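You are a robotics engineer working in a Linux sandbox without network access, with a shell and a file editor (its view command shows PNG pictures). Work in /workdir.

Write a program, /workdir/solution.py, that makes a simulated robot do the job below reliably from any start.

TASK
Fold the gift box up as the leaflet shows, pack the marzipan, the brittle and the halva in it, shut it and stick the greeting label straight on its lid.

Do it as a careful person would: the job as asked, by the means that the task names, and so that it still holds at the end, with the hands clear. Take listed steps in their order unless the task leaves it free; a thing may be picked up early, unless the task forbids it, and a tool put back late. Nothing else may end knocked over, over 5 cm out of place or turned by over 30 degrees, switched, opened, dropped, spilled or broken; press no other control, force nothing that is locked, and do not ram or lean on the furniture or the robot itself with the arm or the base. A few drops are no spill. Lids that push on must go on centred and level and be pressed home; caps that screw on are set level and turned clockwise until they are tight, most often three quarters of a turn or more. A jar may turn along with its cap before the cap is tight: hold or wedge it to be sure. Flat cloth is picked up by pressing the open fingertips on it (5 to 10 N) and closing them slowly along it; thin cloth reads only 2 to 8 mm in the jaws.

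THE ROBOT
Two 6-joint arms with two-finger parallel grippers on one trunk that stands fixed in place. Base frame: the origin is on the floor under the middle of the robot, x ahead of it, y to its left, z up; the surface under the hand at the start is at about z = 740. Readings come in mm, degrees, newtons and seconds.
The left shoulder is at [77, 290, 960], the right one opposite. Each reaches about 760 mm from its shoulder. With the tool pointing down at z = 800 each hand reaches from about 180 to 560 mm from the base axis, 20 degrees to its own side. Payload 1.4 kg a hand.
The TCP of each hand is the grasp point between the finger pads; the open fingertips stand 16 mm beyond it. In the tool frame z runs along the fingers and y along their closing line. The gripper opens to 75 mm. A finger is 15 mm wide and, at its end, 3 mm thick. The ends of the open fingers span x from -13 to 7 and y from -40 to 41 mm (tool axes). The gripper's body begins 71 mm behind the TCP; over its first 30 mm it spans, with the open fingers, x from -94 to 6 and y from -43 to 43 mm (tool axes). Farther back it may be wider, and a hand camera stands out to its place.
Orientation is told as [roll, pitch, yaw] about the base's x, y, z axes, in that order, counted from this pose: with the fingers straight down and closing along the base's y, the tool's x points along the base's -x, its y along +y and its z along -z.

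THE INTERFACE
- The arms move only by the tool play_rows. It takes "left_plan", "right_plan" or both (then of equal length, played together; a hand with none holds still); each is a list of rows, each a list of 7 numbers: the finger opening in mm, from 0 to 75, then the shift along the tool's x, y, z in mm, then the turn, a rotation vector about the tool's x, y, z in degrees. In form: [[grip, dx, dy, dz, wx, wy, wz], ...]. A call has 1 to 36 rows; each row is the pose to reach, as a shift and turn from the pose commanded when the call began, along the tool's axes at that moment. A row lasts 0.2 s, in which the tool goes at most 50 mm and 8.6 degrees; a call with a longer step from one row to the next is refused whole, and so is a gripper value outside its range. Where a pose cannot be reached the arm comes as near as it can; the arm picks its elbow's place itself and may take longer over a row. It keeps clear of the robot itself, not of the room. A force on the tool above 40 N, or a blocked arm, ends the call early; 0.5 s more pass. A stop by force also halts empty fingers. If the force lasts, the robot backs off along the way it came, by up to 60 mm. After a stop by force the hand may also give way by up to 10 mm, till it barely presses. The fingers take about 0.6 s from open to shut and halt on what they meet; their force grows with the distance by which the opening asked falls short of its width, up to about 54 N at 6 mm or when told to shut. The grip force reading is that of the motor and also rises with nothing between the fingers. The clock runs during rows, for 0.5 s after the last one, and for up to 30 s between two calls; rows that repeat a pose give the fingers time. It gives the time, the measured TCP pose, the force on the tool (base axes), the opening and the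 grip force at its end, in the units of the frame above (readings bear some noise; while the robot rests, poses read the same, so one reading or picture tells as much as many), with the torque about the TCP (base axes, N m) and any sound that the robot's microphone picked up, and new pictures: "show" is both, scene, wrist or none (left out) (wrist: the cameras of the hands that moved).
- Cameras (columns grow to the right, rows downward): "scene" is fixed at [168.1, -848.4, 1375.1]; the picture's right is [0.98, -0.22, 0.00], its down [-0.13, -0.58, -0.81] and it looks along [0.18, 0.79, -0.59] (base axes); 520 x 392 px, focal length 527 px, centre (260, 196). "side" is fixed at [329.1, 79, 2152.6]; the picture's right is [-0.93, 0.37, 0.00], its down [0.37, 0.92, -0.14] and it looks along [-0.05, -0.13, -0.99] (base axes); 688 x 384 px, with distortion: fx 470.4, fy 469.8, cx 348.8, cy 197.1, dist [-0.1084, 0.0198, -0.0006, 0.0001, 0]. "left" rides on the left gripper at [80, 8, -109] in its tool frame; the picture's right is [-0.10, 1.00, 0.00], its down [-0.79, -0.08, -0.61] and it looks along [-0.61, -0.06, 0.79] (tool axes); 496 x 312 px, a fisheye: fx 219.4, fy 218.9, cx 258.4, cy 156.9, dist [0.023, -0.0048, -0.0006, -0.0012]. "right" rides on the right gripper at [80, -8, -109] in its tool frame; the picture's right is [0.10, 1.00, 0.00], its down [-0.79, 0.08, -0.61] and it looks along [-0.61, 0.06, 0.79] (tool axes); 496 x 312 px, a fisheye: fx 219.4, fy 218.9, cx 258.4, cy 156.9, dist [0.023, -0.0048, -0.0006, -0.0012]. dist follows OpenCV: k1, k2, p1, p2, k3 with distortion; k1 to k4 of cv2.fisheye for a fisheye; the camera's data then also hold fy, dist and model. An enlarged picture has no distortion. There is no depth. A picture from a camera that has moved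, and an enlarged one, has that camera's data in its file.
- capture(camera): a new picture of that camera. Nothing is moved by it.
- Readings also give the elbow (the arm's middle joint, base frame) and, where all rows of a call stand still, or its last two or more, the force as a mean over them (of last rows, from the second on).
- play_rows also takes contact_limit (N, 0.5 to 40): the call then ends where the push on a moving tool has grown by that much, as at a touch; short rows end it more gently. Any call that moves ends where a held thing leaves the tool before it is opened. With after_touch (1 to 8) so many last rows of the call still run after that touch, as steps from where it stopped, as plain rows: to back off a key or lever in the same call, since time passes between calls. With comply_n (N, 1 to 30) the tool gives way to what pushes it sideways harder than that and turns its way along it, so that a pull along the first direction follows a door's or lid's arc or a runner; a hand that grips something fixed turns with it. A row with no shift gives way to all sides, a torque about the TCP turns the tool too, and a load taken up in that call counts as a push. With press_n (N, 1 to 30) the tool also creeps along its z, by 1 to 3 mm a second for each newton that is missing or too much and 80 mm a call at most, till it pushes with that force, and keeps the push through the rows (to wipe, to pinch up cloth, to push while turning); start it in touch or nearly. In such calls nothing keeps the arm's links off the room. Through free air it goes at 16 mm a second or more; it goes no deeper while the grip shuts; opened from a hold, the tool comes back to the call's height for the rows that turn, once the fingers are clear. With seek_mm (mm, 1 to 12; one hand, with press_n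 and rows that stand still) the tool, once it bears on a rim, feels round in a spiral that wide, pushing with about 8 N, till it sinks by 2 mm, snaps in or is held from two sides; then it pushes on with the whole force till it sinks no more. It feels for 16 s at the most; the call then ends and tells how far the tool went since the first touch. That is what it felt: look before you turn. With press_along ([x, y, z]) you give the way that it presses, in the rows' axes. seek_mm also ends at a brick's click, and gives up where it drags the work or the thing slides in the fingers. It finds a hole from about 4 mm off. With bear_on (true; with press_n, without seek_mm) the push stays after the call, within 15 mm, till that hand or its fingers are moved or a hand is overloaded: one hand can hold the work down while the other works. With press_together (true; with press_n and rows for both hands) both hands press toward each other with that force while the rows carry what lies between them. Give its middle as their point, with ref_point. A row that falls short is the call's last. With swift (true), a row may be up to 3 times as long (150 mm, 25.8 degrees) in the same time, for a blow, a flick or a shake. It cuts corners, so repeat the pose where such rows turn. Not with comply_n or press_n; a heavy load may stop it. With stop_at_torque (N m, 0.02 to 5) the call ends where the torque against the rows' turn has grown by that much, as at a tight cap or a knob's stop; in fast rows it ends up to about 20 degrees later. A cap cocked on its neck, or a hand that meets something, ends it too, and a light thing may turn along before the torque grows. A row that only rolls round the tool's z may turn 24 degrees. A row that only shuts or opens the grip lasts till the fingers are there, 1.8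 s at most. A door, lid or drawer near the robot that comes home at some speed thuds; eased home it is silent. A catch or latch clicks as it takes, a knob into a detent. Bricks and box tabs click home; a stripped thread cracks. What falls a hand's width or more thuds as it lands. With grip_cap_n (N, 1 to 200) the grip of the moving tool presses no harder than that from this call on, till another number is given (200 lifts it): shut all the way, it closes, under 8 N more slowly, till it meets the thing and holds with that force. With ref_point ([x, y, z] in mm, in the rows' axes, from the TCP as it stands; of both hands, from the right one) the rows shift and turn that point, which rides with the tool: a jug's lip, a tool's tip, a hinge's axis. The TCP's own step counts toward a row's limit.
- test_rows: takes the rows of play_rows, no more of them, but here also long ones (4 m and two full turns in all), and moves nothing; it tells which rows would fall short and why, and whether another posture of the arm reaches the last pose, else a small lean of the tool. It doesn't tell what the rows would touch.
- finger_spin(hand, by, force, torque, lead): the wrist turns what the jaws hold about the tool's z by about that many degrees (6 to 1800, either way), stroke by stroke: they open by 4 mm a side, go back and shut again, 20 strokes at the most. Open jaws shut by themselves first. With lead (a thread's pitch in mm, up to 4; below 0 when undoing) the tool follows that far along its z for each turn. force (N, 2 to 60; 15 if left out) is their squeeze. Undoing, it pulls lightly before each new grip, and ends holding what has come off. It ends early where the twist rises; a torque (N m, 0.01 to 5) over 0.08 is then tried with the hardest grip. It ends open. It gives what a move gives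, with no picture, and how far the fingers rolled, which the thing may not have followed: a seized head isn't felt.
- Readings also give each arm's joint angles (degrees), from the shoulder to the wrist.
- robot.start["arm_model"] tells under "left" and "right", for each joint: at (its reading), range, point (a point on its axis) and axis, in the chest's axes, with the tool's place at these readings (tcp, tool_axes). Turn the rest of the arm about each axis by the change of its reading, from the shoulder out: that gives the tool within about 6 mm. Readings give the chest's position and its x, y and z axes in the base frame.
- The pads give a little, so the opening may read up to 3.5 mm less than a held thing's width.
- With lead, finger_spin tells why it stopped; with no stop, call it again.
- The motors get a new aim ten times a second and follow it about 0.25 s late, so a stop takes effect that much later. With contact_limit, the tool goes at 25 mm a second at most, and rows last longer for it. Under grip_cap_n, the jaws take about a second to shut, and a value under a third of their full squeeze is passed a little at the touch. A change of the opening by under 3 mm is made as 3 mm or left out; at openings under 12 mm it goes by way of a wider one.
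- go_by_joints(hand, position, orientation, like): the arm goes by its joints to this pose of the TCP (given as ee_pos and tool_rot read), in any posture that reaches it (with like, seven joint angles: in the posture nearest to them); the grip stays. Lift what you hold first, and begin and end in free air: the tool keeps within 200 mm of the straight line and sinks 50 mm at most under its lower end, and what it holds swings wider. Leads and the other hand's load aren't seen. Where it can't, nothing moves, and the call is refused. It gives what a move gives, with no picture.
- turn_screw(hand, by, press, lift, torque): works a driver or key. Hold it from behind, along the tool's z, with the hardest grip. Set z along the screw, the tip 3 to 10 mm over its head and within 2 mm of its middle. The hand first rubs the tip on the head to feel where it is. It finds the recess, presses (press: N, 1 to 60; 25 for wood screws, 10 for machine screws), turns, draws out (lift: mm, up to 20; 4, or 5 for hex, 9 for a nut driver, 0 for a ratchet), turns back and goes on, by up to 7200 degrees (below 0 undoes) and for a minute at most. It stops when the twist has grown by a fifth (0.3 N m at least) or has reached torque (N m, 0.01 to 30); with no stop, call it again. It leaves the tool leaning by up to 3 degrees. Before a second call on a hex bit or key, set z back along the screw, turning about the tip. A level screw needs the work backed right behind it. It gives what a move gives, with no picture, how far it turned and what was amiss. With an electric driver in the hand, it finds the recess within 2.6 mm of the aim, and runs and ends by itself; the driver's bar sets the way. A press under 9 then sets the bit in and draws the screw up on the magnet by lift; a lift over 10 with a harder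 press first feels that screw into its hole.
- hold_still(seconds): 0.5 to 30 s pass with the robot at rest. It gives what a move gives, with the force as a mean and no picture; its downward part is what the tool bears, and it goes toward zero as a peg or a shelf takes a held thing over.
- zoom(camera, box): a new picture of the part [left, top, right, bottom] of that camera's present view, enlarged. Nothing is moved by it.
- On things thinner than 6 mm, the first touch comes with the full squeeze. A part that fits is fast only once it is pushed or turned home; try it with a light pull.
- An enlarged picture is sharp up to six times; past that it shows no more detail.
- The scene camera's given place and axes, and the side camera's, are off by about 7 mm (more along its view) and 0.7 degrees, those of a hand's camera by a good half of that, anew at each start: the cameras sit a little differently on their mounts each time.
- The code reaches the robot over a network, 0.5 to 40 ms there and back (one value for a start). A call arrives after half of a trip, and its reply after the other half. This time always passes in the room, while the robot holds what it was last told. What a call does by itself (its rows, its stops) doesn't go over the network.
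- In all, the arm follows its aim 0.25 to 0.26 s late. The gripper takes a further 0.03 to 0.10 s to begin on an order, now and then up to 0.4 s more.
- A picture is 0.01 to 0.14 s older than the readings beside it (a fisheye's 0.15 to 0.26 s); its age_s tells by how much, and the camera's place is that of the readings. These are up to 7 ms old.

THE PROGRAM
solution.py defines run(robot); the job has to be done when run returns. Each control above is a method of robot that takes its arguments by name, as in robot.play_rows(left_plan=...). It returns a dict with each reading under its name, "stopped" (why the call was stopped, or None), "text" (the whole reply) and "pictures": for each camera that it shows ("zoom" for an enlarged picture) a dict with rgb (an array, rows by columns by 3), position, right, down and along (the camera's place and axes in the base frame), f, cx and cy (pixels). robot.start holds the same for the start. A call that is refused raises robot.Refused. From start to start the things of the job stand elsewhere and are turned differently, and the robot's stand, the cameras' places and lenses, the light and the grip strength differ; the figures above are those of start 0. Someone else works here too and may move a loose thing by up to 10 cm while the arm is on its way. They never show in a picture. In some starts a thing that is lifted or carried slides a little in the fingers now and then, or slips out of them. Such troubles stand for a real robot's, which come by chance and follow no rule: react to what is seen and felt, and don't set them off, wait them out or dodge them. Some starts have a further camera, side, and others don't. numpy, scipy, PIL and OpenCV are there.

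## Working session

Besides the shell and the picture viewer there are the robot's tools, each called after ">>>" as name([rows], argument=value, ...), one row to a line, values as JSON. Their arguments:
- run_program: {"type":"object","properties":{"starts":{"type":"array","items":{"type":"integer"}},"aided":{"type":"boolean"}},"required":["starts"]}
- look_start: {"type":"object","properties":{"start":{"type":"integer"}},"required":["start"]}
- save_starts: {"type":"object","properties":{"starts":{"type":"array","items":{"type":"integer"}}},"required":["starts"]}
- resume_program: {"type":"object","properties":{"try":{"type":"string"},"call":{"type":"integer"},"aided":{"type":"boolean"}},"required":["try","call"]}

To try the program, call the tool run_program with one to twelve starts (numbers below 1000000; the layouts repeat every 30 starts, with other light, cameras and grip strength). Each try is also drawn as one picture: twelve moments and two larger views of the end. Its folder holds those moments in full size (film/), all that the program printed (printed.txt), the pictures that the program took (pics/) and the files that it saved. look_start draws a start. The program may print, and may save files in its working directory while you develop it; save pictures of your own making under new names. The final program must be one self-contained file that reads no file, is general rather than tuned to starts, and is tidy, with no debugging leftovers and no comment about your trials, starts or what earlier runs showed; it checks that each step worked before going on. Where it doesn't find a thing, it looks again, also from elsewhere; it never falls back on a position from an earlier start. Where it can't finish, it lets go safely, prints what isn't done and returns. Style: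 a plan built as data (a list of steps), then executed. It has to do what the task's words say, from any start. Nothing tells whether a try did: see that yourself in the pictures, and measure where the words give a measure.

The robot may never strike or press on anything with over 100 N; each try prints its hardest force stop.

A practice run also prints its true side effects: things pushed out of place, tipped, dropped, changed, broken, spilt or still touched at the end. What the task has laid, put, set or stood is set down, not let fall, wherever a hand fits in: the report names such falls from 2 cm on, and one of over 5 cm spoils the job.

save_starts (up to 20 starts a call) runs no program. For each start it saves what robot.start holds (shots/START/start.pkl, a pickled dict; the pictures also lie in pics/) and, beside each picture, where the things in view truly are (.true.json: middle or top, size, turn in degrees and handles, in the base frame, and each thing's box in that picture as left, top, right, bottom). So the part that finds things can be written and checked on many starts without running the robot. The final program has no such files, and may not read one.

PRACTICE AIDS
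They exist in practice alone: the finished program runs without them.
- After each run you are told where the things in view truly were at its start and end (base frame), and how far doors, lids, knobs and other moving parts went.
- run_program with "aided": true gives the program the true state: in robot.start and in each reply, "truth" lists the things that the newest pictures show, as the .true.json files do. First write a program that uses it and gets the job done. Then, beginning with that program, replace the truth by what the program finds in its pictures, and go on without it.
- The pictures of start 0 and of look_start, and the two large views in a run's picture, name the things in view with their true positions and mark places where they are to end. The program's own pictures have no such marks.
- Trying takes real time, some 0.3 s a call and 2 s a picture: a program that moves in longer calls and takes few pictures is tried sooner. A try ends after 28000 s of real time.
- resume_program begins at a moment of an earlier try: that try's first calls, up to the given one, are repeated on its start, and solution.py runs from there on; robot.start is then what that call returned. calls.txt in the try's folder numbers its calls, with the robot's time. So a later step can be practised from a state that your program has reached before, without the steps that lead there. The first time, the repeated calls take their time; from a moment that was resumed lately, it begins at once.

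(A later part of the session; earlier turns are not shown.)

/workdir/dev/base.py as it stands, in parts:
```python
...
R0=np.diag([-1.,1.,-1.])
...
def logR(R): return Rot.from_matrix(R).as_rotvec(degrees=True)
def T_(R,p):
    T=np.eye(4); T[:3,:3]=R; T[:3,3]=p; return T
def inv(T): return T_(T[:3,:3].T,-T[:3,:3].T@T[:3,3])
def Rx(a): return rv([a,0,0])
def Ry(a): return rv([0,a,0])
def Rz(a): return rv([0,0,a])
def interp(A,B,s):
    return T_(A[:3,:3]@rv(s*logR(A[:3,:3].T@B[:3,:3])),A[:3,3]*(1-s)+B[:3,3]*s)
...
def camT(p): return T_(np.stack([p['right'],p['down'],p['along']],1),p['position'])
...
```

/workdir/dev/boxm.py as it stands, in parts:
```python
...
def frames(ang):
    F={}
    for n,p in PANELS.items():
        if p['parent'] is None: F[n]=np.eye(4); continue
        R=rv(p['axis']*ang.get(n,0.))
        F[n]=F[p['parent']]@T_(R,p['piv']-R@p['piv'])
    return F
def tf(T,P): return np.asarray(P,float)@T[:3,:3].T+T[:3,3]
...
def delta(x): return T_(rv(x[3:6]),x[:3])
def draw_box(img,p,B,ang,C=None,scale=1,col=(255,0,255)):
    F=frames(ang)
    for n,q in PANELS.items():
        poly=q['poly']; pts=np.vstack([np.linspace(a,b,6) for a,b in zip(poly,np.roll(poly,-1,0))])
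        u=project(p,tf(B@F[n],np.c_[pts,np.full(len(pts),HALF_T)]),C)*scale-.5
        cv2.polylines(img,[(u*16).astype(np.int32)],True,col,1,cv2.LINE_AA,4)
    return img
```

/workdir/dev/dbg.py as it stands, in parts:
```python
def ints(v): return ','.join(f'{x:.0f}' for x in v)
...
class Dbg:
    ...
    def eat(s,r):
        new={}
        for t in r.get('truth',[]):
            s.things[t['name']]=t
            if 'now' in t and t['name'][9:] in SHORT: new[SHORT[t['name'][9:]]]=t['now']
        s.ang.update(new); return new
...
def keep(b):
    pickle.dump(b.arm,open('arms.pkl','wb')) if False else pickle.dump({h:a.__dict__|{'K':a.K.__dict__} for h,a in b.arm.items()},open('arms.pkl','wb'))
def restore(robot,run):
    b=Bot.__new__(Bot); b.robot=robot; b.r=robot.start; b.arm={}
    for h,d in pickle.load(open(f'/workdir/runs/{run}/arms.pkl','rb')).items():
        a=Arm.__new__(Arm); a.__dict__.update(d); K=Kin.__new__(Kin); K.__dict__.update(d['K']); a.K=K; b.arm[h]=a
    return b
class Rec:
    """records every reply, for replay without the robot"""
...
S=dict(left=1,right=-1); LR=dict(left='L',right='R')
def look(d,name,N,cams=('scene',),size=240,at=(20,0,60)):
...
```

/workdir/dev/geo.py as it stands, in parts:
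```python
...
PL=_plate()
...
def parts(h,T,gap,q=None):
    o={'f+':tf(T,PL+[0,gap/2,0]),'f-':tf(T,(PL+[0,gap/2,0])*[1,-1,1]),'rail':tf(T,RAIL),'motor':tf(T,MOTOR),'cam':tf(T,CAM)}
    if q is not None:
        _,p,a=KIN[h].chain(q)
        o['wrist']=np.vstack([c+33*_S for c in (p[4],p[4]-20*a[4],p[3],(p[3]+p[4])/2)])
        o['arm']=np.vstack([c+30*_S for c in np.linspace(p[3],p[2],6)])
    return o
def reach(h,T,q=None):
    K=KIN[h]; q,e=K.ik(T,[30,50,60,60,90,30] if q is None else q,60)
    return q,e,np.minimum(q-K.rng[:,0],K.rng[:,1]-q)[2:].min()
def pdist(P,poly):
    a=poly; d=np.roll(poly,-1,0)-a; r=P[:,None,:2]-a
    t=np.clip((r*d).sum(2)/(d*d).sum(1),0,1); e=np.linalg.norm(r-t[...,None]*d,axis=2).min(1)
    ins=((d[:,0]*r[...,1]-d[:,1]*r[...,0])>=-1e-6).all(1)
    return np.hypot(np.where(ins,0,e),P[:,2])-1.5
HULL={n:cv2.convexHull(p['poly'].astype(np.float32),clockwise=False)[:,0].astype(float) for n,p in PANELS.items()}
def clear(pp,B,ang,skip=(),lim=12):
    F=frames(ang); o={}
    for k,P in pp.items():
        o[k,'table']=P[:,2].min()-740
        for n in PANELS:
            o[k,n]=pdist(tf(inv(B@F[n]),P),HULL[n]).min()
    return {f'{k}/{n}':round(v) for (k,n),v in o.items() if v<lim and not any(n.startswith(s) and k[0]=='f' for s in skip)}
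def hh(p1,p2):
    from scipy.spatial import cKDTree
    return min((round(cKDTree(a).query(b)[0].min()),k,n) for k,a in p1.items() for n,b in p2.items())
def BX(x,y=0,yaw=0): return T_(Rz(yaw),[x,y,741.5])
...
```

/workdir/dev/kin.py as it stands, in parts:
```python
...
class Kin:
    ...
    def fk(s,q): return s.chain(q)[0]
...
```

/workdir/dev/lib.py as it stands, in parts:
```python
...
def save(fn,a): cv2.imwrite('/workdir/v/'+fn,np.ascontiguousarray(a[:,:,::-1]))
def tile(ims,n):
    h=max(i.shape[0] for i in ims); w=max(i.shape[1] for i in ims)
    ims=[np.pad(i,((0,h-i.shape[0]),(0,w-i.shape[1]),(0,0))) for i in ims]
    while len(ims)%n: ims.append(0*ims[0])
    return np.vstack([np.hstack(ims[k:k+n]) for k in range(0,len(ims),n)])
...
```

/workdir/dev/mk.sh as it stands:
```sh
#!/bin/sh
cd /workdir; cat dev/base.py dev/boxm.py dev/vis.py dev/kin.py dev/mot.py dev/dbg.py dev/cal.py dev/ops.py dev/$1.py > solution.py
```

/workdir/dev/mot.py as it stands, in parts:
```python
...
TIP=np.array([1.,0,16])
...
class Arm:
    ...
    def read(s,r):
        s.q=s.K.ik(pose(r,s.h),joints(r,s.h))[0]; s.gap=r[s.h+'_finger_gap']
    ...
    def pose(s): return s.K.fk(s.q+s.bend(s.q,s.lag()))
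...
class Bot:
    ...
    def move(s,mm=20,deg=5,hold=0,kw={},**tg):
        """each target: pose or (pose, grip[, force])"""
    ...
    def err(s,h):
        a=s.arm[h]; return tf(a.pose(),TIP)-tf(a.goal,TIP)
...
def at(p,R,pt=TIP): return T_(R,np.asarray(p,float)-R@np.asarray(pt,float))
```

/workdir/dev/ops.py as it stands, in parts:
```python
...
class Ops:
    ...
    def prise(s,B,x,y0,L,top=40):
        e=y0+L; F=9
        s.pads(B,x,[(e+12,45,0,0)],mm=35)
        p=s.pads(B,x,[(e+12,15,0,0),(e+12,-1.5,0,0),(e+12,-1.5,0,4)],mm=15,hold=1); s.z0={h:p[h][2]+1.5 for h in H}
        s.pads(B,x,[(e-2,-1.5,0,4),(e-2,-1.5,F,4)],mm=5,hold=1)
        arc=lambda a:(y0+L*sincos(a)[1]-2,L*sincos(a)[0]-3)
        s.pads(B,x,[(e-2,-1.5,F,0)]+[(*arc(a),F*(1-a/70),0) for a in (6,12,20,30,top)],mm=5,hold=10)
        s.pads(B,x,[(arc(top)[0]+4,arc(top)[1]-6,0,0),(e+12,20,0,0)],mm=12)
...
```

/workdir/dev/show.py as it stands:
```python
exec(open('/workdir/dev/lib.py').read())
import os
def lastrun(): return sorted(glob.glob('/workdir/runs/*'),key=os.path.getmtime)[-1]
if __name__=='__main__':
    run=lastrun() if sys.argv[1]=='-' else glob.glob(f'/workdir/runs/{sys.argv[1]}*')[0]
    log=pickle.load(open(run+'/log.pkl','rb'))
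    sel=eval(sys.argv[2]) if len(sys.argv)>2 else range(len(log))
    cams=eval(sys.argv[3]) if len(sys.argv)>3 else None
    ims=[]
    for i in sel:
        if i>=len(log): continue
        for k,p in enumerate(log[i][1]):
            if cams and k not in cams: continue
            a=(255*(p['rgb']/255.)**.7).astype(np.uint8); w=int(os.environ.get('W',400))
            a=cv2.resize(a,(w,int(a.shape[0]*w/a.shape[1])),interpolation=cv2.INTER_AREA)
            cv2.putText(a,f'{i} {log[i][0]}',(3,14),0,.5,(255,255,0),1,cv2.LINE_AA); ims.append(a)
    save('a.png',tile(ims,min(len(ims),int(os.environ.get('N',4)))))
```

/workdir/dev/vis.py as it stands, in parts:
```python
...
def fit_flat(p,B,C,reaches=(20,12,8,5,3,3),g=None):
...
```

View /workdir/v/a.png

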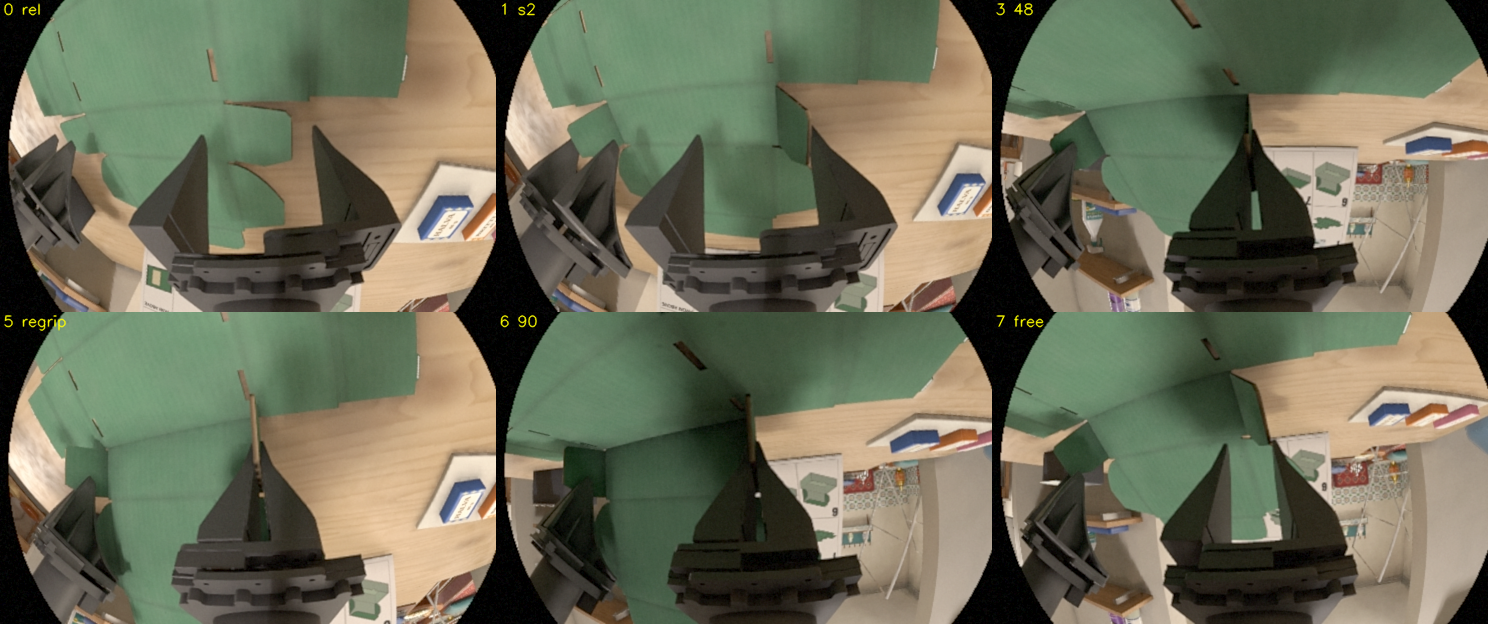

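```bash
cd /workdir; cat >> dev/geo.py <<'E'
def fingers(gap): return np.vstack([PL+[0,gap/2,0],(PL+[0,gap/2,0])*[1,-1,1]])
def dense(gap):
    zs=np.linspace(15,-50,27); xe=np.interp(-zs,[-15,-6,15,30,40,43,60],[-4,-14,-35,-55,-75,-94,-94]); th=np.interp(-zs,[-15,0,12,30,50,60],[3,5.3,7.6,15,24,24])
    P=np.vstack([np.c_[xe,0*zs+3,zs],np.c_[0*zs+6,th,zs],np.c_[xe,0*zs,zs],np.c_[0*zs+6,0*zs,zs]])+[0,gap/2,0]
    return np.vstack([P,P*[1,-1,1]])
def touch(F,poly,R,spot,gap=0,side=-1):
    """tool pose with the tip over `spot` of the panel and the fingers just touching its face"""
    T=at([*spot,0],F[:3,:3].T@R); P=tf(T,dense(gap)); ins=pdist(P*[1,1,0],poly)<-1
    T[2,3]+=side*(1.5-(P[ins,2]*side).min()); return F@T
def hand(h,lean,pitch,yaw): return Rx(-SG[h]*lean)@Ry(pitch)@Rz(-SG[h]*yaw)@R0
E
cat > /tmp/g1.py <<'E'
exec(open('/workdir/dev/geo.py').read())
def rep(h,T,gap,ang,skip,other=None):
    o=[]
    for y in (-110,60):
        B=BX(390,y); q,e,m=reach(h,B@T); o.append(f'e{e:.0f} m{m:.0f}')
    B=BX(390,0); q,_,_=reach(h,B@T); p=parts(h,B@T,gap,q); low=[P[P[:,2]<825] for P in p.values()]; low=np.vstack(low)
    print(tf(T,TIP).round(),*o,clear(p,B,ang,skip),'ymax',round(np.abs(low[:,1]).max()),'xmin',round(min(P[:,0].min() for P in p.values())),hh(p,other) if other else ''); return p
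print('holder flap'); hp=rep('left',at([-35,150,1.5],hand('left',35,0,0)),0,dict(back=140),['outerL'])
for a,l,pt in ((50,55,15),(50,48,20),(70,48,10),(90,48,0),(115,48,0),(140,48,0)):
    ang=dict(back=a); print('back',a,end=' '); rep('right',touch(frames(ang)['back'],HULL['back'],hand('right',l,pt,0),(61.6+45,-80)),0,ang,['back'],hp)
print('holder base'); hp=rep('left',at([15,70,1.5],hand('left',30,0,90)),0,dict(back=84,front=140),['base'])
rep('right',at([-126,-60,0],hand('right',0,-12,90),[1,37.5,15]),75,dict(back=84),['front'],hp)
for a,l,pt in ((16,0,-25),(50,15,-25),(90,30,-10),(115,30,0),(140,30,10)):
    ang=dict(back=84,front=a); print('front',a,end=' '); rep('right',touch(frames(ang)['front'],HULL['front'],hand('right',l,pt,90),(-61.6-48,-65)),0,ang,['front'],hp)
print('holder ears'); hp=rep('left',at([0,60,1.5],hand('left',30,0,90)),0,dict(back=84,front=84),['base'])
for e,l,pt in ((0,15,0),(45,20,0),(90,35,0),(115,35,0),(140,35,10)):
    ang=dict(back=84,front=84,earFR=e); print('earF',e,end=' '); rep('right',touch(frames(ang)['earFR'],HULL['earFR'],hand('right',l,pt,90),(-61.6-28,-95-42)),0,ang,['earFR'],hp)
for e,l,pt,y in ((0,50,0,0),(45,50,-10,0),(90,45,-35,0),(115,35,-35,0),(140,35,-35,0),(90,40,-20,30),(115,35,-20,45),(140,35,-20,60)):
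    ang=dict(back=84,front=84,earFR=84,earBR=e); print('earB',e,end=' '); rep('right',touch(frames(ang)['earBR'],HULL['earBR'],hand('right',l,pt,y),(61.6+28,-95-42)),0,ang,['earBR'],hp)
E
python3 /tmp/g1.py
```

```text
holder flap
[-35. 150.   2.] e0 m57 e0 m53 {'f+/table': 2, 'f+/topL': 5, 'f+/innerL': 10, 'f-/table': 4, 'f-/topL': 9} ymax 246 xmin 213 
back 50 [100. -80.  27.] e118 m3 e12 m4 {'f+/lid': 7, 'f+/earBR': -1, 'f+/wingR': -1, 'f-/earBR': 2, 'f-/wingR': 7, 'rail/wingR': -1, 'motor/wingR': 7} ymax 226 xmin 311 (252, 'f+', 'rail')
back 50 [100. -80.  27.] e75 m0 e38 m13 {'f+/lid': 5, 'f+/earBR': 2, 'f+/wingR': -1, 'f-/lid': 10, 'f-/earBR': 3, 'f-/wingR': 1, 'rail/wingR': -1, 'motor/wingR': 7} ymax 184 xmin 307 (252, 'f+', 'rail')
back 70 [ 86. -80.  39.] e0 m12 e0 m34 {'f+/lid': 4, 'f+/earBR': 1, 'f+/wingR': -1, 'f-/lid': 9, 'f-/earBR': 1, 'f-/wingR': 2, 'rail/wingR': -1} ymax 187 xmin 293 (247, 'f+', 'rail')
back 90 [ 68. -80.  45.] e0 m40 e0 m43 {'f+/lid': 2, 'f+/earBR': 0, 'f+/wingR': 0, 'f-/lid': 7, 'f-/earBR': 0, 'f-/wingR': 1, 'rail/wingR': 0} ymax 179 xmin 254 (245, 'f+', 'rail')
back 115 [ 49. -80.  44.] e0 m40 e0 m43 {'f+/lid': 7, 'f+/earBR': 6, 'f+/wingR': 8, 'f-/lid': 9, 'f-/earBR': 4, 'f-/wingR': 9} ymax 188 xmin 244 (242, 'f+', 'f-')
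back 140 [ 31. -80.  33.] e0 m40 e0 m44 {'f+/lid': 11, 'f+/earBR': 9, 'f-/lid': 11, 'f-/earBR': 6} ymax 188 xmin 239 (236, 'f+', 'f-')
holder base
[15. 70.  2.] e0 m65 e0 m50 {'f+/table': 1, 'f-/table': 1, 'rail/lid': 11, 'rail/wingL': 10, 'wrist/lid': 10, 'wrist/tuck': 5, 'wrist/wingL': 8} ymax 235 xmin 194 
[-89. -60.   7.] e0 m37 e0 m56 {'f+/table': 1} ymax 65 xmin 126 (39, 'rail', 'rail')
front 16 [-117.  -65.  -19.] e0 m21 e0 m62 {'f+/table': -18, 'f-/table': -16} ymax 70 xmin 104 (93, 'rail', 'rail')
front 50 [-101.  -65.   30.] e0 m15 e0 m49 {} ymax 84 xmin 84 (77, 'rail', 'rail')
front 90 [-66. -65.  48.] e0 m30 e0 m50 {} ymax 91 xmin 99 (70, 'f-', 'rail')
front 115 [-46. -65.  46.] e0 m44 e0 m63 {} ymax 92 xmin 135 (55, 'f-', 'rail')
front 140 [-28. -65.  35.] e0 m37 e0 m54 {'wrist/lid': 12, 'wrist/tuck': 2} ymax 99 xmin 180 (47, 'f-', 'rail')
holder ears
[ 0. 60.  2.] e0 m66 e0 m52 {'f+/table': 1, 'f-/table': 1} ymax 225 xmin 186 
earF 0 [ -74. -137.   27.] e0 m38 e0 m56 {} ymax 156 xmin 126 (85, 'f-', 'rail')
earF 45 [ -48. -137.   30.] e0 m35 e0 m58 {} ymax 161 xmin 138 (90, 'f+', 'rail')
earF 90 [ -23. -104.   32.] e0 m32 e0 m58 {} ymax 259 xmin 155 (83, 'f-', 'f-')
earF 115 [-23. -85.  32.] e0 m36 e0 m60 {} ymax 240 xmin 155 (67, 'f+', 'rail')
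earF 140 [-34. -66.  31.] e0 m33 e0 m54 {'wrist/tuck': 7} ymax 229 xmin 178 (47, 'f-', 'rail')
earB 0 [  73. -137.   27.] e0 m29 e0 m39 {} ymax 248 xmin 270 (176, 'f+', 'f+')
earB 45 [  40. -129.   30.] e0 m37 e0 m44 {} ymax 250 xmin 227 (159, 'f+', 'f+')
earB 90 [  23. -100.   32.] e0 m31 e0 m36 {} ymax 211 xmin 184 (128, 'rail', 'f-')
earB 115 [ 25. -80.  32.] e0 m31 e0 m43 {'f+/earFR': 10, 'f+/wingR': 8, 'f-/earFR': 9, 'f-/wingR': 8} ymax 169 xmin 164 (95, 'rail', 'f-')
earB 140 [ 35. -65.  31.] e0 m34 e0 m47 {'f+/wingR': -1, 'f-/earFR': 10, 'f-/wingR': -1, 'rail/wingR': 8} ymax 154 xmin 169 (79, 'rail', 'f-')
earB 90 [ 23. -99.  32.] e0 m47 e0 m52 {'f+/wingR': 0, 'f-/wingR': -1, 'rail/wingR': 0} ymax 226 xmin 171 (121, 'rail', 'f+')
earB 115 [ 24. -82.  32.] e0 m45 e0 m57 {'f+/lid': 10, 'f-/lid': 6, 'f-/wingR': 8, 'rail/lid': 11, 'rail/wingR': 0} ymax 224 xmin 163 (84, 'rail', 'rail')
earB 140 [ 33. -67.  31.] e0 m45 e0 m60 {'rail/lid': 0, 'rail/wingR': 1} ymax 223 xmin 164 (59, 'rail', 'rail')
```

```bash
cd /workdir; cat > /tmp/g2.py <<'E'
exec(open('/workdir/dev/geo.py').read())
h='left'
for bx in (300,340):
  for a in (54,75):
    res=[]; ang=dict(back=a)
    for l in (45,55,65):
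      for pt in (-10,0,10,20,30):
        for yw in (-30,-15,0,15,30,45):
          for w,u in ((45,80),):
            R=hand(h,l,pt,0)@Rz(0); R=Rz(-yw)@R
            T=touch(frames(ang)['back'],HULL['back'],R,(61.6+w,u)); ms=[]
            for y in (-110,60):
                B=BX(bx,y); q,e,m=reach(h,B@T); ms.append(m-e)
            if min(ms)<3: continue
            p=parts(h,B@T,0,q); c=clear(p,B,ang,['back'],30); F=frames(ang)
            # depth of fingers/rail in front of the wall plane over ear or wing
            dep={}
            for n in ('earBL','wingL','lid'):
                P=tf(inv(B@F[n]),np.vstack([tf(B@T,dense(0)),p['rail'],p['f+'],p['f-']])); ins=pdist(P*[1,1,0],HULL[n])<0
                dep[n]=round(P[ins,2].max()+1.5) if ins.any() else -20
            zl=min(P[:,2].min() for P in p.values())-740
            res.append((max(dep.values()),l,pt,yw,round(min(ms)),dep,round(zl)))
    print(bx,a); [print('  ',r) for r in sorted(res,key=lambda r:r[0])[:4]]
E
python3 /tmp/g2.py
```

```text
300 54
   (3, 65, 30, -30, 20, {'earBL': 3, 'wingL': 2, 'lid': -20}, 2)
   (11, 65, 20, -30, 22, {'earBL': 11, 'wingL': -20, 'lid': -20}, 9)
   (14, 65, 10, -15, 23, {'earBL': 8, 'wingL': 14, 'lid': -20}, 18)
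   (15, 65, -10, 0, 24, {'earBL': 11, 'wingL': 15, 'lid': -20}, 23)
300 75
   (-6, 45, 30, 0, 4, {'earBL': -6, 'wingL': -6, 'lid': -17}, 30)
   (-5, 45, 20, 15, 4, {'earBL': -8, 'wingL': -5, 'lid': -16}, 41)
   (-4, 65, 10, 15, 5, {'earBL': -4, 'wingL': -7, 'lid': -33}, 31)
   (-3, 45, 20, 0, 23, {'earBL': -3, 'wingL': -3, 'lid': -33}, 41)
340 54
   (3, 65, 30, -30, 20, {'earBL': 3, 'wingL': 2, 'lid': -20}, 2)
   (11, 65, 20, -30, 22, {'earBL': 11, 'wingL': -20, 'lid': -20}, 9)
   (14, 65, 10, -15, 23, {'earBL': 8, 'wingL': 14, 'lid': -20}, 18)
   (15, 65, -10, 0, 24, {'earBL': 11, 'wingL': 15, 'lid': -20}, 23)
340 75
   (-3, 45, 20, 0, 13, {'earBL': -3, 'wingL': -3, 'lid': -33}, 41)
   (-3, 55, 10, 15, 5, {'earBL': -4, 'wingL': -3, 'lid': -25}, 41)
   (-3, 55, 20, 0, 8, {'earBL': -3, 'wingL': -4, 'lid': -34}, 34)
   (-3, 55, 30, -15, 12, {'earBL': -3, 'wingL': -4, 'lid': -20}, 22)
```

```bash
cd /workdir; cat >> dev/ops.py <<'E'
def hand(h,lean,pitch=0,yaw=0): return Rx(-S[h]*lean)@Ry(pitch)@Rz(-S[h]*yaw)@R0
def up(T,z): return T_(np.eye(3),[0,0,z])@T
def back_off(T,d): return T@T_(np.eye(3),[0,0,-d])
def hold(b,h,B,spot,R,F=12,grip=0):
    T=B@at([*spot,1.5],R)
    b.move(mm=35,deg=7,**{h:[(back_off(T,110),grip),(up(T,15),grip)]}); b.move(mm=8,hold=1,**{h:[(T,grip),(T,grip,[0,0,-F])]})
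def let_go(b,h,d=110):
    T=b.arm[h].goal; b.move(mm=25,**{h:[(T,None),(up(T,10),None),(back_off(up(T,10),d),None)]})
E
cat > dev/e15.py <<'E'
def run(robot):
    robot=Rec(robot); b=restore(robot,'016_start7'); d=Dbg(b); d.eat(robot.capture(camera='scene')); B=d.B(); o=Ops(b,d)
    N=['back','lid','earBL','wingL','wingR']; C=('scene','left')
    o.prise(B,185,87.1,53.5); look(d,'rel',N,C); B=d.B(); z0=o.z0['left']; print(o.z0)
    b.move(**{h:up(b.arm[h].goal,70) for h in H})
    hold(b,'right',B,(5,-55),hand('right',20,0,90))
    def go(way,**k): b.move(**{'mm':8,**k},left=[(B@at([x,u,z+z0],hand('left',l,p)),0) for x,u,z,l,p in way])
    go([(185,160,50,52,0)],mm=30); go([(185,152,8,52,0),(185,150,2,52,0),(185,131,2,52,0)],hold=1); look(d,'in',N,C)
    go([(185,122,10,58,0),(184,112,22,66,0)],hold=1); look(d,'a',N,C)
    go([(180,98,35,70,0),(172,80,45,70,0)],hold=1); look(d,'b',N,C)
    go([(150,76,54,70,0),(125,76,56,65,0)],hold=1); look(d,'c',N,C)
    go([(95,76,50,58,0),(68,76,45,52,0)],hold=10); look(d,'90',N,C)
    go([(100,76,40,55,0),(125,76,35,60,0),(135,170,60,60,0)],mm=15); look(d,'free',N,C)
    keep(b)
E
dev/mk.sh e15
```

```text
(no output)
```

>>> resume_program(try="016_start7", call=8, aided=true)

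```text
start 7: the program ran to its end; ended at 59 s after 31 calls; force stops 0; side effects: eid box is still touched; picture: runs/033_start7/film.png
truly, at the start (base frame, mm): gift box middle [317.0, -31.0, 741.0], turned -97.0 degrees; marzipan middle [570.0, 432.0, 757.0], turned 165.0 degrees; gift box inside top [321.0, -31.0, 743.0], turned -97.0 degrees; brittle middle [555.0, 351.0, 756.0], turned 169.0 degrees; halva middle [539.0, 271.0, 757.0], turned 173.0 degrees; greeting label middle [469.0, -362.0, 815.0], turned -106.0 degrees; gift box front wall middle [225.0, -19.0, 741.0], turned to 0.0 degrees (shut 90.0, open 0.0); gift box right front ear middle [211.0, -140.0, 741.0], turned to -0.0 degrees (shut 90.0, open 0.0); gift box right outer wall middle [301.0, -160.0, 741.0], turned to 0.0 degrees (shut 90.0, open 0.0); gift box right wall top middle [296.0, -194.0, 741.0], turned to 0.0 degrees (shut 90.0, open 0.0); gift box back wall middle [410.0, -43.0, 741.0], turned to -0.0 degrees (shut 90.0, open 0.0); gift box right back ear middle [393.0, -164.0, 741.0], turned to 0.0 degrees (shut 90.0, open 0.0); gift box left front ear middle [242.0, 102.0, 741.0], turned to -0.0 degrees (shut 90.0, open 0.0); gift box right inner wall middle [292.0, -228.0, 741.0], turned to 0.0 degrees (shut 90.0, open 0.0); gift box left outer wall middle [334.0, 98.0, 741.0], turned to 0.0 degrees (shut 90.0, open 0.0); gift box left wall top middle [339.0, 133.0, 741.0], turned to 0.0 degrees (shut 90.0, open 0.0)
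truly, at the end (base frame, mm): gift box middle [304.0, -49.0, 741.0], turned -93.0 degrees; marzipan middle [570.0, 432.0, 757.0], turned 165.0 degrees; gift box inside top [308.0, -50.0, 743.0], turned -93.0 degrees; brittle middle [555.0, 351.0, 756.0], turned 169.0 degrees; halva middle [539.0, 271.0, 757.0], turned 173.0 degrees; greeting label middle [469.0, -362.0, 815.0], turned -106.0 degrees; gift box right outer wall middle [298.0, -179.0, 742.0], turned to 0.0 degrees (shut 90.0, open 0.0); gift box left back ear middle [401.0, 68.0, 742.0], turned to 0.7 degrees (shut 90.0, open 0.0); gift box right wall top middle [296.0, -214.0, 742.0], turned to 0.0 degrees (shut 90.0, open 0.0); gift box right back ear middle [390.0, -176.0, 742.0], turned to 0.5 degrees (shut 90.0, open 0.0); gift box right front ear middle [207.0, -167.0, 742.0], turned to 0.1 degrees (shut 90.0, open 0.0); gift box back wall middle [397.0, -54.0, 742.0], turned to 0.0 degrees (shut 90.0, open 0.0); gift box front wall middle [211.0, -45.0, 742.0], turned to 0.0 degrees (shut 90.0, open 0.0); gift box left lid wing middle [494.0, 52.0, 742.0], turned to 0.0 degrees (shut 90.0, open 0.0); gift box right inner wall middle [295.0, -248.0, 742.0], turned to 0.0 degrees (shut 90.0, open 0.0); gift box left inner wall middle [313.0, 149.0, 742.0], turned to 0.5 degrees (shut 90.0, open 0.0)
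truly, parts that move: gift box front wall turns from 90 (shut) to 0 (open) degrees: 0 at the start, 0 to 0 on the way, 0 at the end; gift box right front ear turns from 90 (shut) to 0 (open) degrees: -0 at the start, -0 to 0.1 on the way, 0.1 at the end; gift box right outer wall turns from 90 (shut) to 0 (open) degrees: 0 at the start, 0 to 0 on the way, 0 at the end; gift box right wall top turns from 90 (shut) to 0 (open) degrees: 0 at the start, 0 to 0 on the way, 0 at the end; gift box back wall turns from 90 (shut) to 0 (open) degrees: -0 at the start, -0.1 to 0.1 on the way, 0 at the end; gift box right back ear turns from 90 (shut) to 0 (open) degrees: 0 at the start, 0 to 0.5 on the way, 0.5 at the end; gift box left front ear turns from 90 (shut) to 0 (open) degrees: -0 at the start, -0 to -0 on the way, -0 at the end; gift box right inner wall turns from 90 (shut) to 0 (open) degrees: 0 at the start, 0 to 0 on the way, 0 at the end
unreachable left [516.1  64.5 809. ] [-12.   0.  -7.] [22.3 82.7  9.6 84.3 78.4 15.7] 17.43047198929639
unreachable left [516.1  64.5 794. ] [-12.   0.  -7.] [22.3 75.6 27.3 73.3 78.4 15.8] 9.638837423040712
unreachable left [515.6  59.9 762.3] [-12.   0.  -7.] [22.8 81.7 22.  72.6 78.5 16.2] 7.824256025950779
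unreachable left [514.4  50.6 762.1] [-12.   0.  -7.] [23.7 79.1 27.4 69.4 78.5 17.2] 9.77401819984181
unreachable left [513.1  40.1 791.9] [-12.   0.  -7.] [24.7 73.  33.2 69.1 78.6 18.4] 15.561985877219765
#0 rel 302,-48,742,-1,0 back=-0 lid=-0 earBL=1 wingL=-0 wingR=1 e-9,8,-9 g75 e-3,-1,-5 g75
{'left': np.float64(-0.41079316404571387), 'right': np.float64(1.236249503829601)}
unreachable left [516.1  64.5 801.1] [-12.   0.  -7.] [22.3 73.8 29.3 72.9 78.4 15.8] 10.493183392639853
unreachable left [513.3  70.8 847.7] [-16.4  -0.2  -6.4] [20.5 79.9  7.  88.  74.1 14.8] 10.148273298236553
STOP stopped in row 9 (left hand): the arm was blocked (hand on something outside); the commanded pose is now the measured one
#1 in 302,-48,741,-1,0 back=0 lid=0 earBL=1 wingL=-0 e-5,10,4 g0 e-3,-3,3 g0
#2 a 304,-50,741,-3,0 back=0 lid=-0 earBL=1 wingL=-0 e-1,1,-4 g0 e-4,-3,2 g0
#3 b 304,-50,741,-3,0 back=0 lid=-0 earBL=1 wingL=-0 e-8,-5,-11 g0 e-4,-3,2 g0
#4 c 304,-49,741,-3,0 back=0 lid=-0 earBL=1 wingL=0 e-11,-3,-10 g0 e-4,-3,2 g0
#5 90 304,-49,741,-3,0 back=0 earBL=1 e-10,0,-11 g0 e-4,-3,2 g0
#6 free 304,-49,741,-3,0 back=0 earBL=1 wingL=0 e3,-2,-4 g0 e-4,-3,2 g0
```

```bash
cd /workdir; cat >> dev/ops.py <<'E'
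def drag(b,B,B1,x=0,F=5):
    T={h:at([x,S[h]*75,1.5],hand(h,20,0,70)) for h in H}
    b.move(mm=35,deg=7,**{h:[(B@back_off(T[h],100),0),(B@up(T[h],15),0)] for h in H})
    b.move(mm=8,hold=1,**{h:[(B@T[h],0),(B@T[h],0,[0,0,-F])] for h in H})
    b.move(mm=10,hold=1,**{h:[(interp(B,B1,t)@T[h],0,[0,0,-F]) for t in (.25,.5,.75,1)] for h in H})
    b.move(mm=25,**{h:[(B1@T[h],0),(B1@up(T[h],12),0),(B1@back_off(T[h],110),0)] for h in H})
E
python3 - <<'E'
s=open('/workdir/dev/e15.py').read()
s=s.replace("    o.prise(","    drag(b,B,T_(np.eye(3),[265,-30,741.5])); look(d,'drag',N,C); B=d.B()\n    o.prise(")
open('/workdir/dev/e15.py','w').write(s)
E
dev/mk.sh e15
```

```text
(no output)
```

>>> resume_program(try="016_start7", call=8, aided=true)

```text
start 7: the program ran to its end; ended at 70 s after 37 calls; force stops 0; side effects: eid box is still touched; picture: runs/034_start7/film.png
truly, at the start (base frame, mm): gift box middle [317.0, -31.0, 741.0], turned -97.0 degrees; marzipan middle [570.0, 432.0, 757.0], turned 165.0 degrees; gift box inside top [321.0, -31.0, 743.0], turned -97.0 degrees; brittle middle [555.0, 351.0, 756.0], turned 169.0 degrees; halva middle [539.0, 271.0, 757.0], turned 173.0 degrees; greeting label middle [469.0, -362.0, 815.0], turned -106.0 degrees; gift box front wall middle [225.0, -19.0, 741.0], turned to 0.0 degrees (shut 90.0, open 0.0); gift box right front ear middle [211.0, -140.0, 741.0], turned to -0.0 degrees (shut 90.0, open 0.0); gift box right outer wall middle [301.0, -160.0, 741.0], turned to 0.0 degrees (shut 90.0, open 0.0); gift box right wall top middle [296.0, -194.0, 741.0], turned to 0.0 degrees (shut 90.0, open 0.0); gift box back wall middle [410.0, -43.0, 741.0], turned to -0.0 degrees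 (shut 90.0, open 0.0); gift box right back ear middle [393.0, -164.0, 741.0], turned to 0.0 degrees (shut 90.0, open 0.0); gift box left front ear middle [242.0, 102.0, 741.0], turned to -0.0 degrees (shut 90.0, open 0.0); gift box right inner wall middle [292.0, -228.0, 741.0], turned to 0.0 degrees (shut 90.0, open 0.0); gift box left outer wall middle [334.0, 98.0, 741.0], turned to 0.0 degrees (shut 90.0, open 0.0); gift box left wall top middle [339.0, 133.0, 741.0], turned to 0.0 degrees (shut 90.0, open 0.0)
truly, at the end (base frame, mm): gift box middle [298.0, -38.0, 741.0], turned -95.0 degrees; marzipan middle [570.0, 432.0, 757.0], turned 165.0 degrees; gift box inside top [302.0, -39.0, 743.0], turned -95.0 degrees; brittle middle [555.0, 351.0, 756.0], turned 169.0 degrees; halva middle [539.0, 271.0, 757.0], turned 173.0 degrees; greeting label middle [469.0, -362.0, 815.0], turned -106.0 degrees; gift box right outer wall middle [287.0, -168.0, 742.0], turned to 0.0 degrees (shut 90.0, open 0.0); gift box right wall top middle [285.0, -203.0, 742.0], turned to -0.0 degrees (shut 90.0, open 0.0); gift box left back ear middle [400.0, 76.0, 742.0], turned to 0.1 degrees (shut 90.0, open 0.0); gift box right back ear middle [380.0, -168.0, 742.0], turned to 0.0 degrees (shut 90.0, open 0.0); gift box right front ear middle [197.0, -153.0, 742.0], turned to 0.7 degrees (shut 90.0, open 0.0); gift box back wall middle [391.0, -46.0, 742.0], turned to 0.0 degrees (shut 90.0, open 0.0); gift box front wall middle [206.0, -31.0, 742.0], turned to 0.0 degrees (shut 90.0, open 0.0); gift box left lid wing middle [492.0, 56.0, 742.0], turned to 0.1 degrees (shut 90.0, open 0.0); gift box right inner wall middle [282.0, -237.0, 742.0], turned to -0.0 degrees (shut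 90.0, open 0.0); gift box left inner wall middle [315.0, 160.0, 742.0], turned to 0.3 degrees (shut 90.0, open 0.0)
truly, parts that move: gift box front wall turns from 90 (shut) to 0 (open) degrees: 0 at the start, 0 to 0 on the way, 0 at the end; gift box right front ear turns from 90 (shut) to 0 (open) degrees: -0 at the start, -0 to 0.7 on the way, 0.7 at the end; gift box right outer wall turns from 90 (shut) to 0 (open) degrees: 0 at the start, 0 to 0 on the way, 0 at the end; gift box right wall top turns from 90 (shut) to 0 (open) degrees: 0 at the start, 0 to 0 on the way, -0 at the end; gift box back wall turns from 90 (shut) to 0 (open) degrees: -0 at the start, -0.3 to -0 on the way, 0 at the end; gift box right back ear turns from 90 (shut) to 0 (open) degrees: 0 at the start, 0 to 0 on the way, 0 at the end; gift box left front ear turns from 90 (shut) to 0 (open) degrees: -0 at the start, -0 to -0 on the way, 0 at the end; gift box right inner wall turns from 90 (shut) to 0 (open) degrees: 0 at the start, 0 to 0 on the way, -0 at the end
#0 drag 301,-30,742,-7,0  e7,-6,2 g0 e8,5,1 g0
#1 rel 298,-38,742,-4,0 back=-0 lid=-0 earBL=0 wingL=1 wingR=1 e-2,2,-6 g75 e-3,-1,-5 g75
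{'left': np.float64(7.068878482454252), 'right': np.float64(1.2914955075120282)}
unreachable left [500.1  65.5 861. ] [-12.   0.  -7.] [22.8 69.2 25.  82.  78.5 16.3] 18.535627547635453
#2 in 298,-38,741,-5,0 back=0 lid=-0 earBL=0 wingL=-0 e-4,4,-3 g0 e-4,-4,1 g0
#3 a 298,-39,741,-5,0 back=0 lid=-0 earBL=0 wingL=0 e-2,1,-3 g0 e-4,-4,1 g0
#4 b 298,-39,741,-5,0 back=0 lid=-0 earBL=0 wingL=0 e-4,1,-8 g0 e-4,-4,1 g0
#5 c 298,-39,741,-5,0 back=0 lid=-0 earBL=0 wingL=0 e-3,1,-5 g0 e-4,-4,1 g0
#6 90 298,-39,741,-5,0 back=0 earBL=0 e-3,1,-3 g0 e-4,-4,1 g0
#7 free 298,-38,741,-5,0 back=0 earBL=0 wingL=0 e4,1,-1 g0 e-4,-4,1 g0
```

```bash
cd /workdir; W=380 N=4 python3 dev/show.py - 'range(8)' '[0]'
```

```text
(no output)
```

View /workdir/v/a.png

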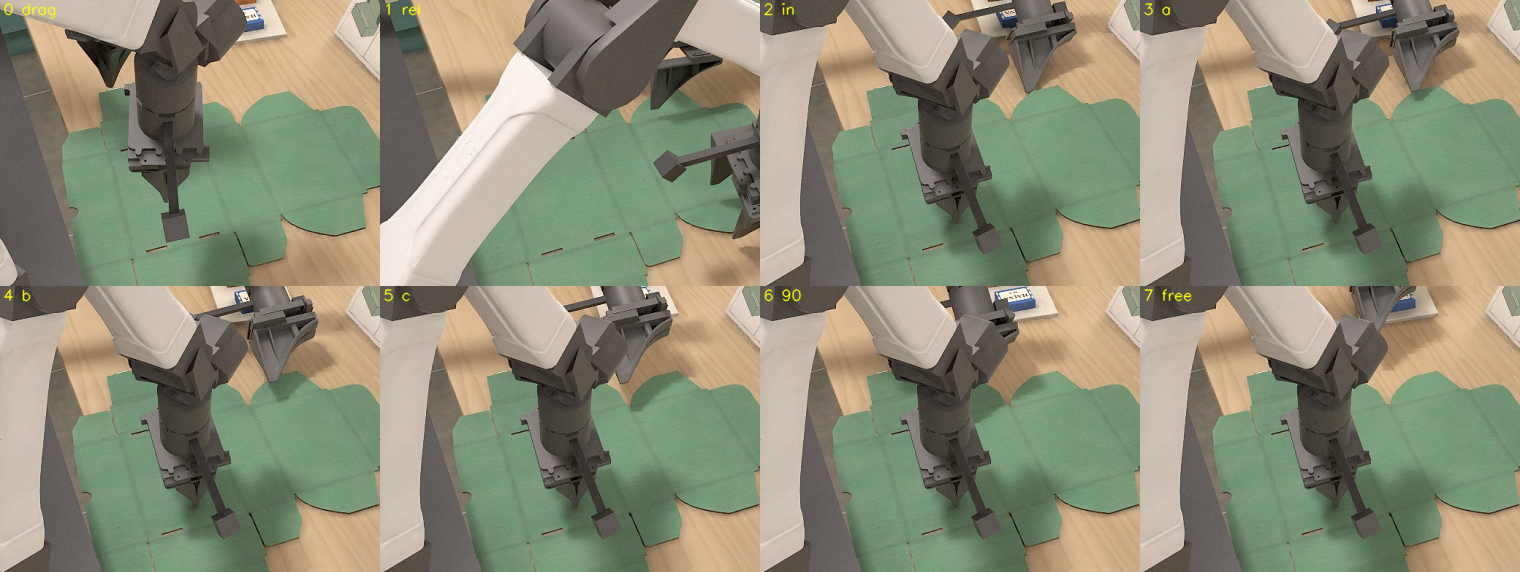

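```bash
cd /workdir; cat > dev/e16.py <<'E'
def run(robot):
    robot=Rec(robot); b=restore(robot,'016_start7'); d=Dbg(b); d.eat(robot.capture(camera='scene')); h='right'
    b.move(mm=35,left=up(b.arm['left'].goal,60)); sg=1
    for lean,pitch,yaw,g,F in ((0,0,0,0,5),(0,0,0,0,10),(0,0,0,40,8),(12,0,0,75,8),(12,0,0,0,8),(35,0,0,0,8),(20,0,90,0,8),(0,0,90,0,8),(0,-15,0,0,8),(0,15,0,0,8)):
        B=d.B(); T=B@at([10,-10,1.5],hand(h,lean,pitch,yaw),[1,-g/2,15]); D=T_(np.eye(3),[0,-40*sg,0]); sg=-sg
        b.move(mm=35,deg=7,right=[(up(T,30),g),(up(T,10),g)]); b.move(mm=8,hold=1,right=[(T,g),(T,g,[0,0,-F])]); p0=tf(b.arm[h].pose(),TIP); z=b.err(h)[2]
        b.move(mm=8,hold=2,right=(D@T,g,[0,0,-F])); p1=tf(b.arm[h].pose(),TIP); f=b.r['right_wrist_force']
        b.move(mm=15,right=[(D@T,g),(up(D@T,30),g)]); d.eat(robot.capture(camera=h))
        print(lean,pitch,yaw,g,F,'z',round(z),'hand',ints(p1-p0),'box',ints(d.B()[:2,3]-B[:2,3]),'f',ints(f))
E
dev/mk.sh e16
```

```text
(no output)
```

>>> resume_program(try="016_start7", call=8, aided=true)

```text
start 7: the program ran to its end; ended at 92 s after 52 calls; force stops 0; side effects: none; picture: runs/035_start7/film.png
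truly, at the start (base frame, mm): gift box middle [317.0, -31.0, 741.0], turned -97.0 degrees; marzipan middle [570.0, 432.0, 757.0], turned 165.0 degrees; gift box inside top [321.0, -31.0, 743.0], turned -97.0 degrees; brittle middle [555.0, 351.0, 756.0], turned 169.0 degrees; halva middle [539.0, 271.0, 757.0], turned 173.0 degrees; greeting label middle [469.0, -362.0, 815.0], turned -106.0 degrees; gift box front wall middle [225.0, -19.0, 741.0], turned to 0.0 degrees (shut 90.0, open 0.0); gift box right front ear middle [211.0, -140.0, 741.0], turned to -0.0 degrees (shut 90.0, open 0.0); gift box right outer wall middle [301.0, -160.0, 741.0], turned to 0.0 degrees (shut 90.0, open 0.0); gift box right wall top middle [296.0, -194.0, 741.0], turned to 0.0 degrees (shut 90.0, open 0.0); gift box back wall middle [410.0, -43.0, 741.0], turned to -0.0 degrees (shut 90.0, open 0.0); gift box right back ear middle [393.0, -164.0, 741.0], turned to 0.0 degrees (shut 90.0, open 0.0); gift box left front ear middle [242.0, 102.0, 741.0], turned to -0.0 degrees (shut 90.0, open 0.0); gift box right inner wall middle [292.0, -228.0, 741.0], turned to 0.0 degrees (shut 90.0, open 0.0); gift box left outer wall middle [334.0, 98.0, 741.0], turned to 0.0 degrees (shut 90.0, open 0.0); gift box left wall top middle [339.0, 133.0, 741.0], turned to 0.0 degrees (shut 90.0, open 0.0)
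truly, at the end (base frame, mm): gift box middle [327.0, -23.0, 741.0], turned -95.0 degrees; marzipan middle [570.0, 432.0, 757.0], turned 165.0 degrees; gift box inside top [331.0, -23.0, 743.0], turned -95.0 degrees; brittle middle [555.0, 351.0, 756.0], turned 169.0 degrees; halva middle [539.0, 271.0, 757.0], turned 173.0 degrees; greeting label middle [469.0, -362.0, 815.0], turned -106.0 degrees; gift box back wall middle [420.0, -32.0, 742.0], turned to 0.0 degrees (shut 90.0, open 0.0); gift box front wall middle [235.0, -14.0, 742.0], turned to 0.1 degrees (shut 90.0, open 0.0); gift box left outer wall middle [339.0, 106.0, 742.0], turned to 0.0 degrees (shut 90.0, open 0.0); gift box left back ear middle [430.0, 90.0, 742.0], turned to 0.1 degrees (shut 90.0, open 0.0); gift box right outer wall middle [315.0, -152.0, 742.0], turned to 0.0 degrees (shut 90.0, open 0.0); gift box right back ear middle [407.0, -154.0, 742.0], turned to 0.2 degrees (shut 90.0, open 0.0); gift box left wall top middle [343.0, 141.0, 742.0], turned to 0.0 degrees (shut 90.0, open 0.0); gift box left front ear middle [247.0, 107.0, 742.0], turned to 0.0 degrees (shut 90.0, open 0.0); gift box lid middle [511.0, -41.0, 742.0], turned to -0.0 degrees (shut 90.0, open 0.0); gift box right front ear middle [224.0, -136.0, 742.0], turned to 0.0 degrees (shut 90.0, open 0.0)
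truly, parts that move: gift box front wall turns from 90 (shut) to 0 (open) degrees: 0 at the start, 0 to 0.1 on the way, 0.1 at the end; gift box right front ear turns from 90 (shut) to 0 (open) degrees: -0 at the start, -0 to -0 on the way, 0 at the end; gift box right outer wall turns from 90 (shut) to 0 (open) degrees: 0 at the start, 0 to 0.2 on the way, 0 at the end; gift box right wall top turns from 90 (shut) to 0 (open) degrees: 0 at the start, 0 to 0 on the way, 0 at the end; gift box back wall turns from 90 (shut) to 0 (open) degrees: -0 at the start, -0 to -0 on the way, 0 at the end; gift box right back ear turns from 90 (shut) to 0 (open) degrees: 0 at the start, 0 to 0.2 on the way, 0.2 at the end; gift box left front ear turns from 90 (shut) to 0 (open) degrees: -0 at the start, -0 to -0 on the way, 0 at the end; gift box right inner wall turns from 90 (shut) to 0 (open) degrees: 0 at the start, 0 to 0 on the way, 0 at the end
0 0 0 0 5 z 1 hand 6,-24,-0 box 3,-19 f 4,6,3
0 0 0 0 10 z 1 hand -2,3,-0 box -2,12 f -2,-10,16
0 0 0 40 8 z 1 hand 4,-16,1 box 2,-13 f 2,8,6
12 0 0 75 8 z 1 hand -1,3,-5 box -1,10 f -2,-8,15
12 0 0 0 8 z 1 hand 3,-22,-0 box 1,-19 f 4,5,4
35 0 0 0 8 z 1 hand 8,32,-0 box 7,39 f -3,-10,18
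20 0 90 0 8 z 3 hand 2,-16,-0 box 2,-15 f 2,6,6
0 0 90 0 8 z 1 hand -1,6,1 box -1,11 f -2,-9,11
0 -15 0 0 8 z 2 hand 2,-15,-0 box 2,-16 f 2,4,11
0 15 0 0 8 z 3 hand -1,11,0 box -3,18 f -5,-10,13
```

```bash
cd /workdir; cat > /tmp/c1.py <<'E'
exec(open('/workdir/dev/show.py').read().split("if __name__")[0])
log=pickle.load(open('/workdir/runs/034_start7/log.pkl','rb'))
A=pickle.load(open('/workdir/runs/016_start7/arms.pkl','rb'))['left']; ims=[]
for i in (0,1,2,3):
    n,pics,ang,B,arms=log[i]; p=pics[1]; Tp,gap,q=arms['left']; K=Kin.__new__(Kin); K.__dict__.update(A['K'])
    X=inv(K.fk(q))@camT(p)@delta(A['mount']); C0=Tp@X
    C,cnt,e,_,_=fit_flat(p,B,C0,(16,12,8,5,3,2,2)); Tt=C@inv(X)
    print(n,cnt,round(e,2),'true-est tip',tf(Tt,TIP)-tf(Tp,TIP),'rot',logR(Tt[:3,:3]@Tp[:3,:3].T),q)
    ims.append(draw_box(p['rgb'].copy(),p,B,{},C0))
save('a.png',tile(ims[1:],3))
E
python3 /tmp/c1.py
```

```text
drag 398 0.1 true-est tip [  3.9 -11.8  -2.5] rot [-0.5 -1.5 -0.5] [ 40.5   9.1 121.9  36.2  74.1 -27.2]
rel 235 0.18 true-est tip [-25.9   8.3 -15.5] rot [1.3 2.7 0. ] [21.8 76.9 27.8 75.9 77.6 15.8]
in 207 0.17 true-est tip [-2.9  5.6 -2.9] rot [ 0.1 -0.6 -0.5] [ 8.4 69.7 63.6 44.1 37.5  8.2]
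a 179 0.18 true-est tip [-4.2  6.2 -5.1] rot [ 0.7 -0.6 -0.2] [ 8.  70.4 66.9 34.9 24.2 11.8]
```

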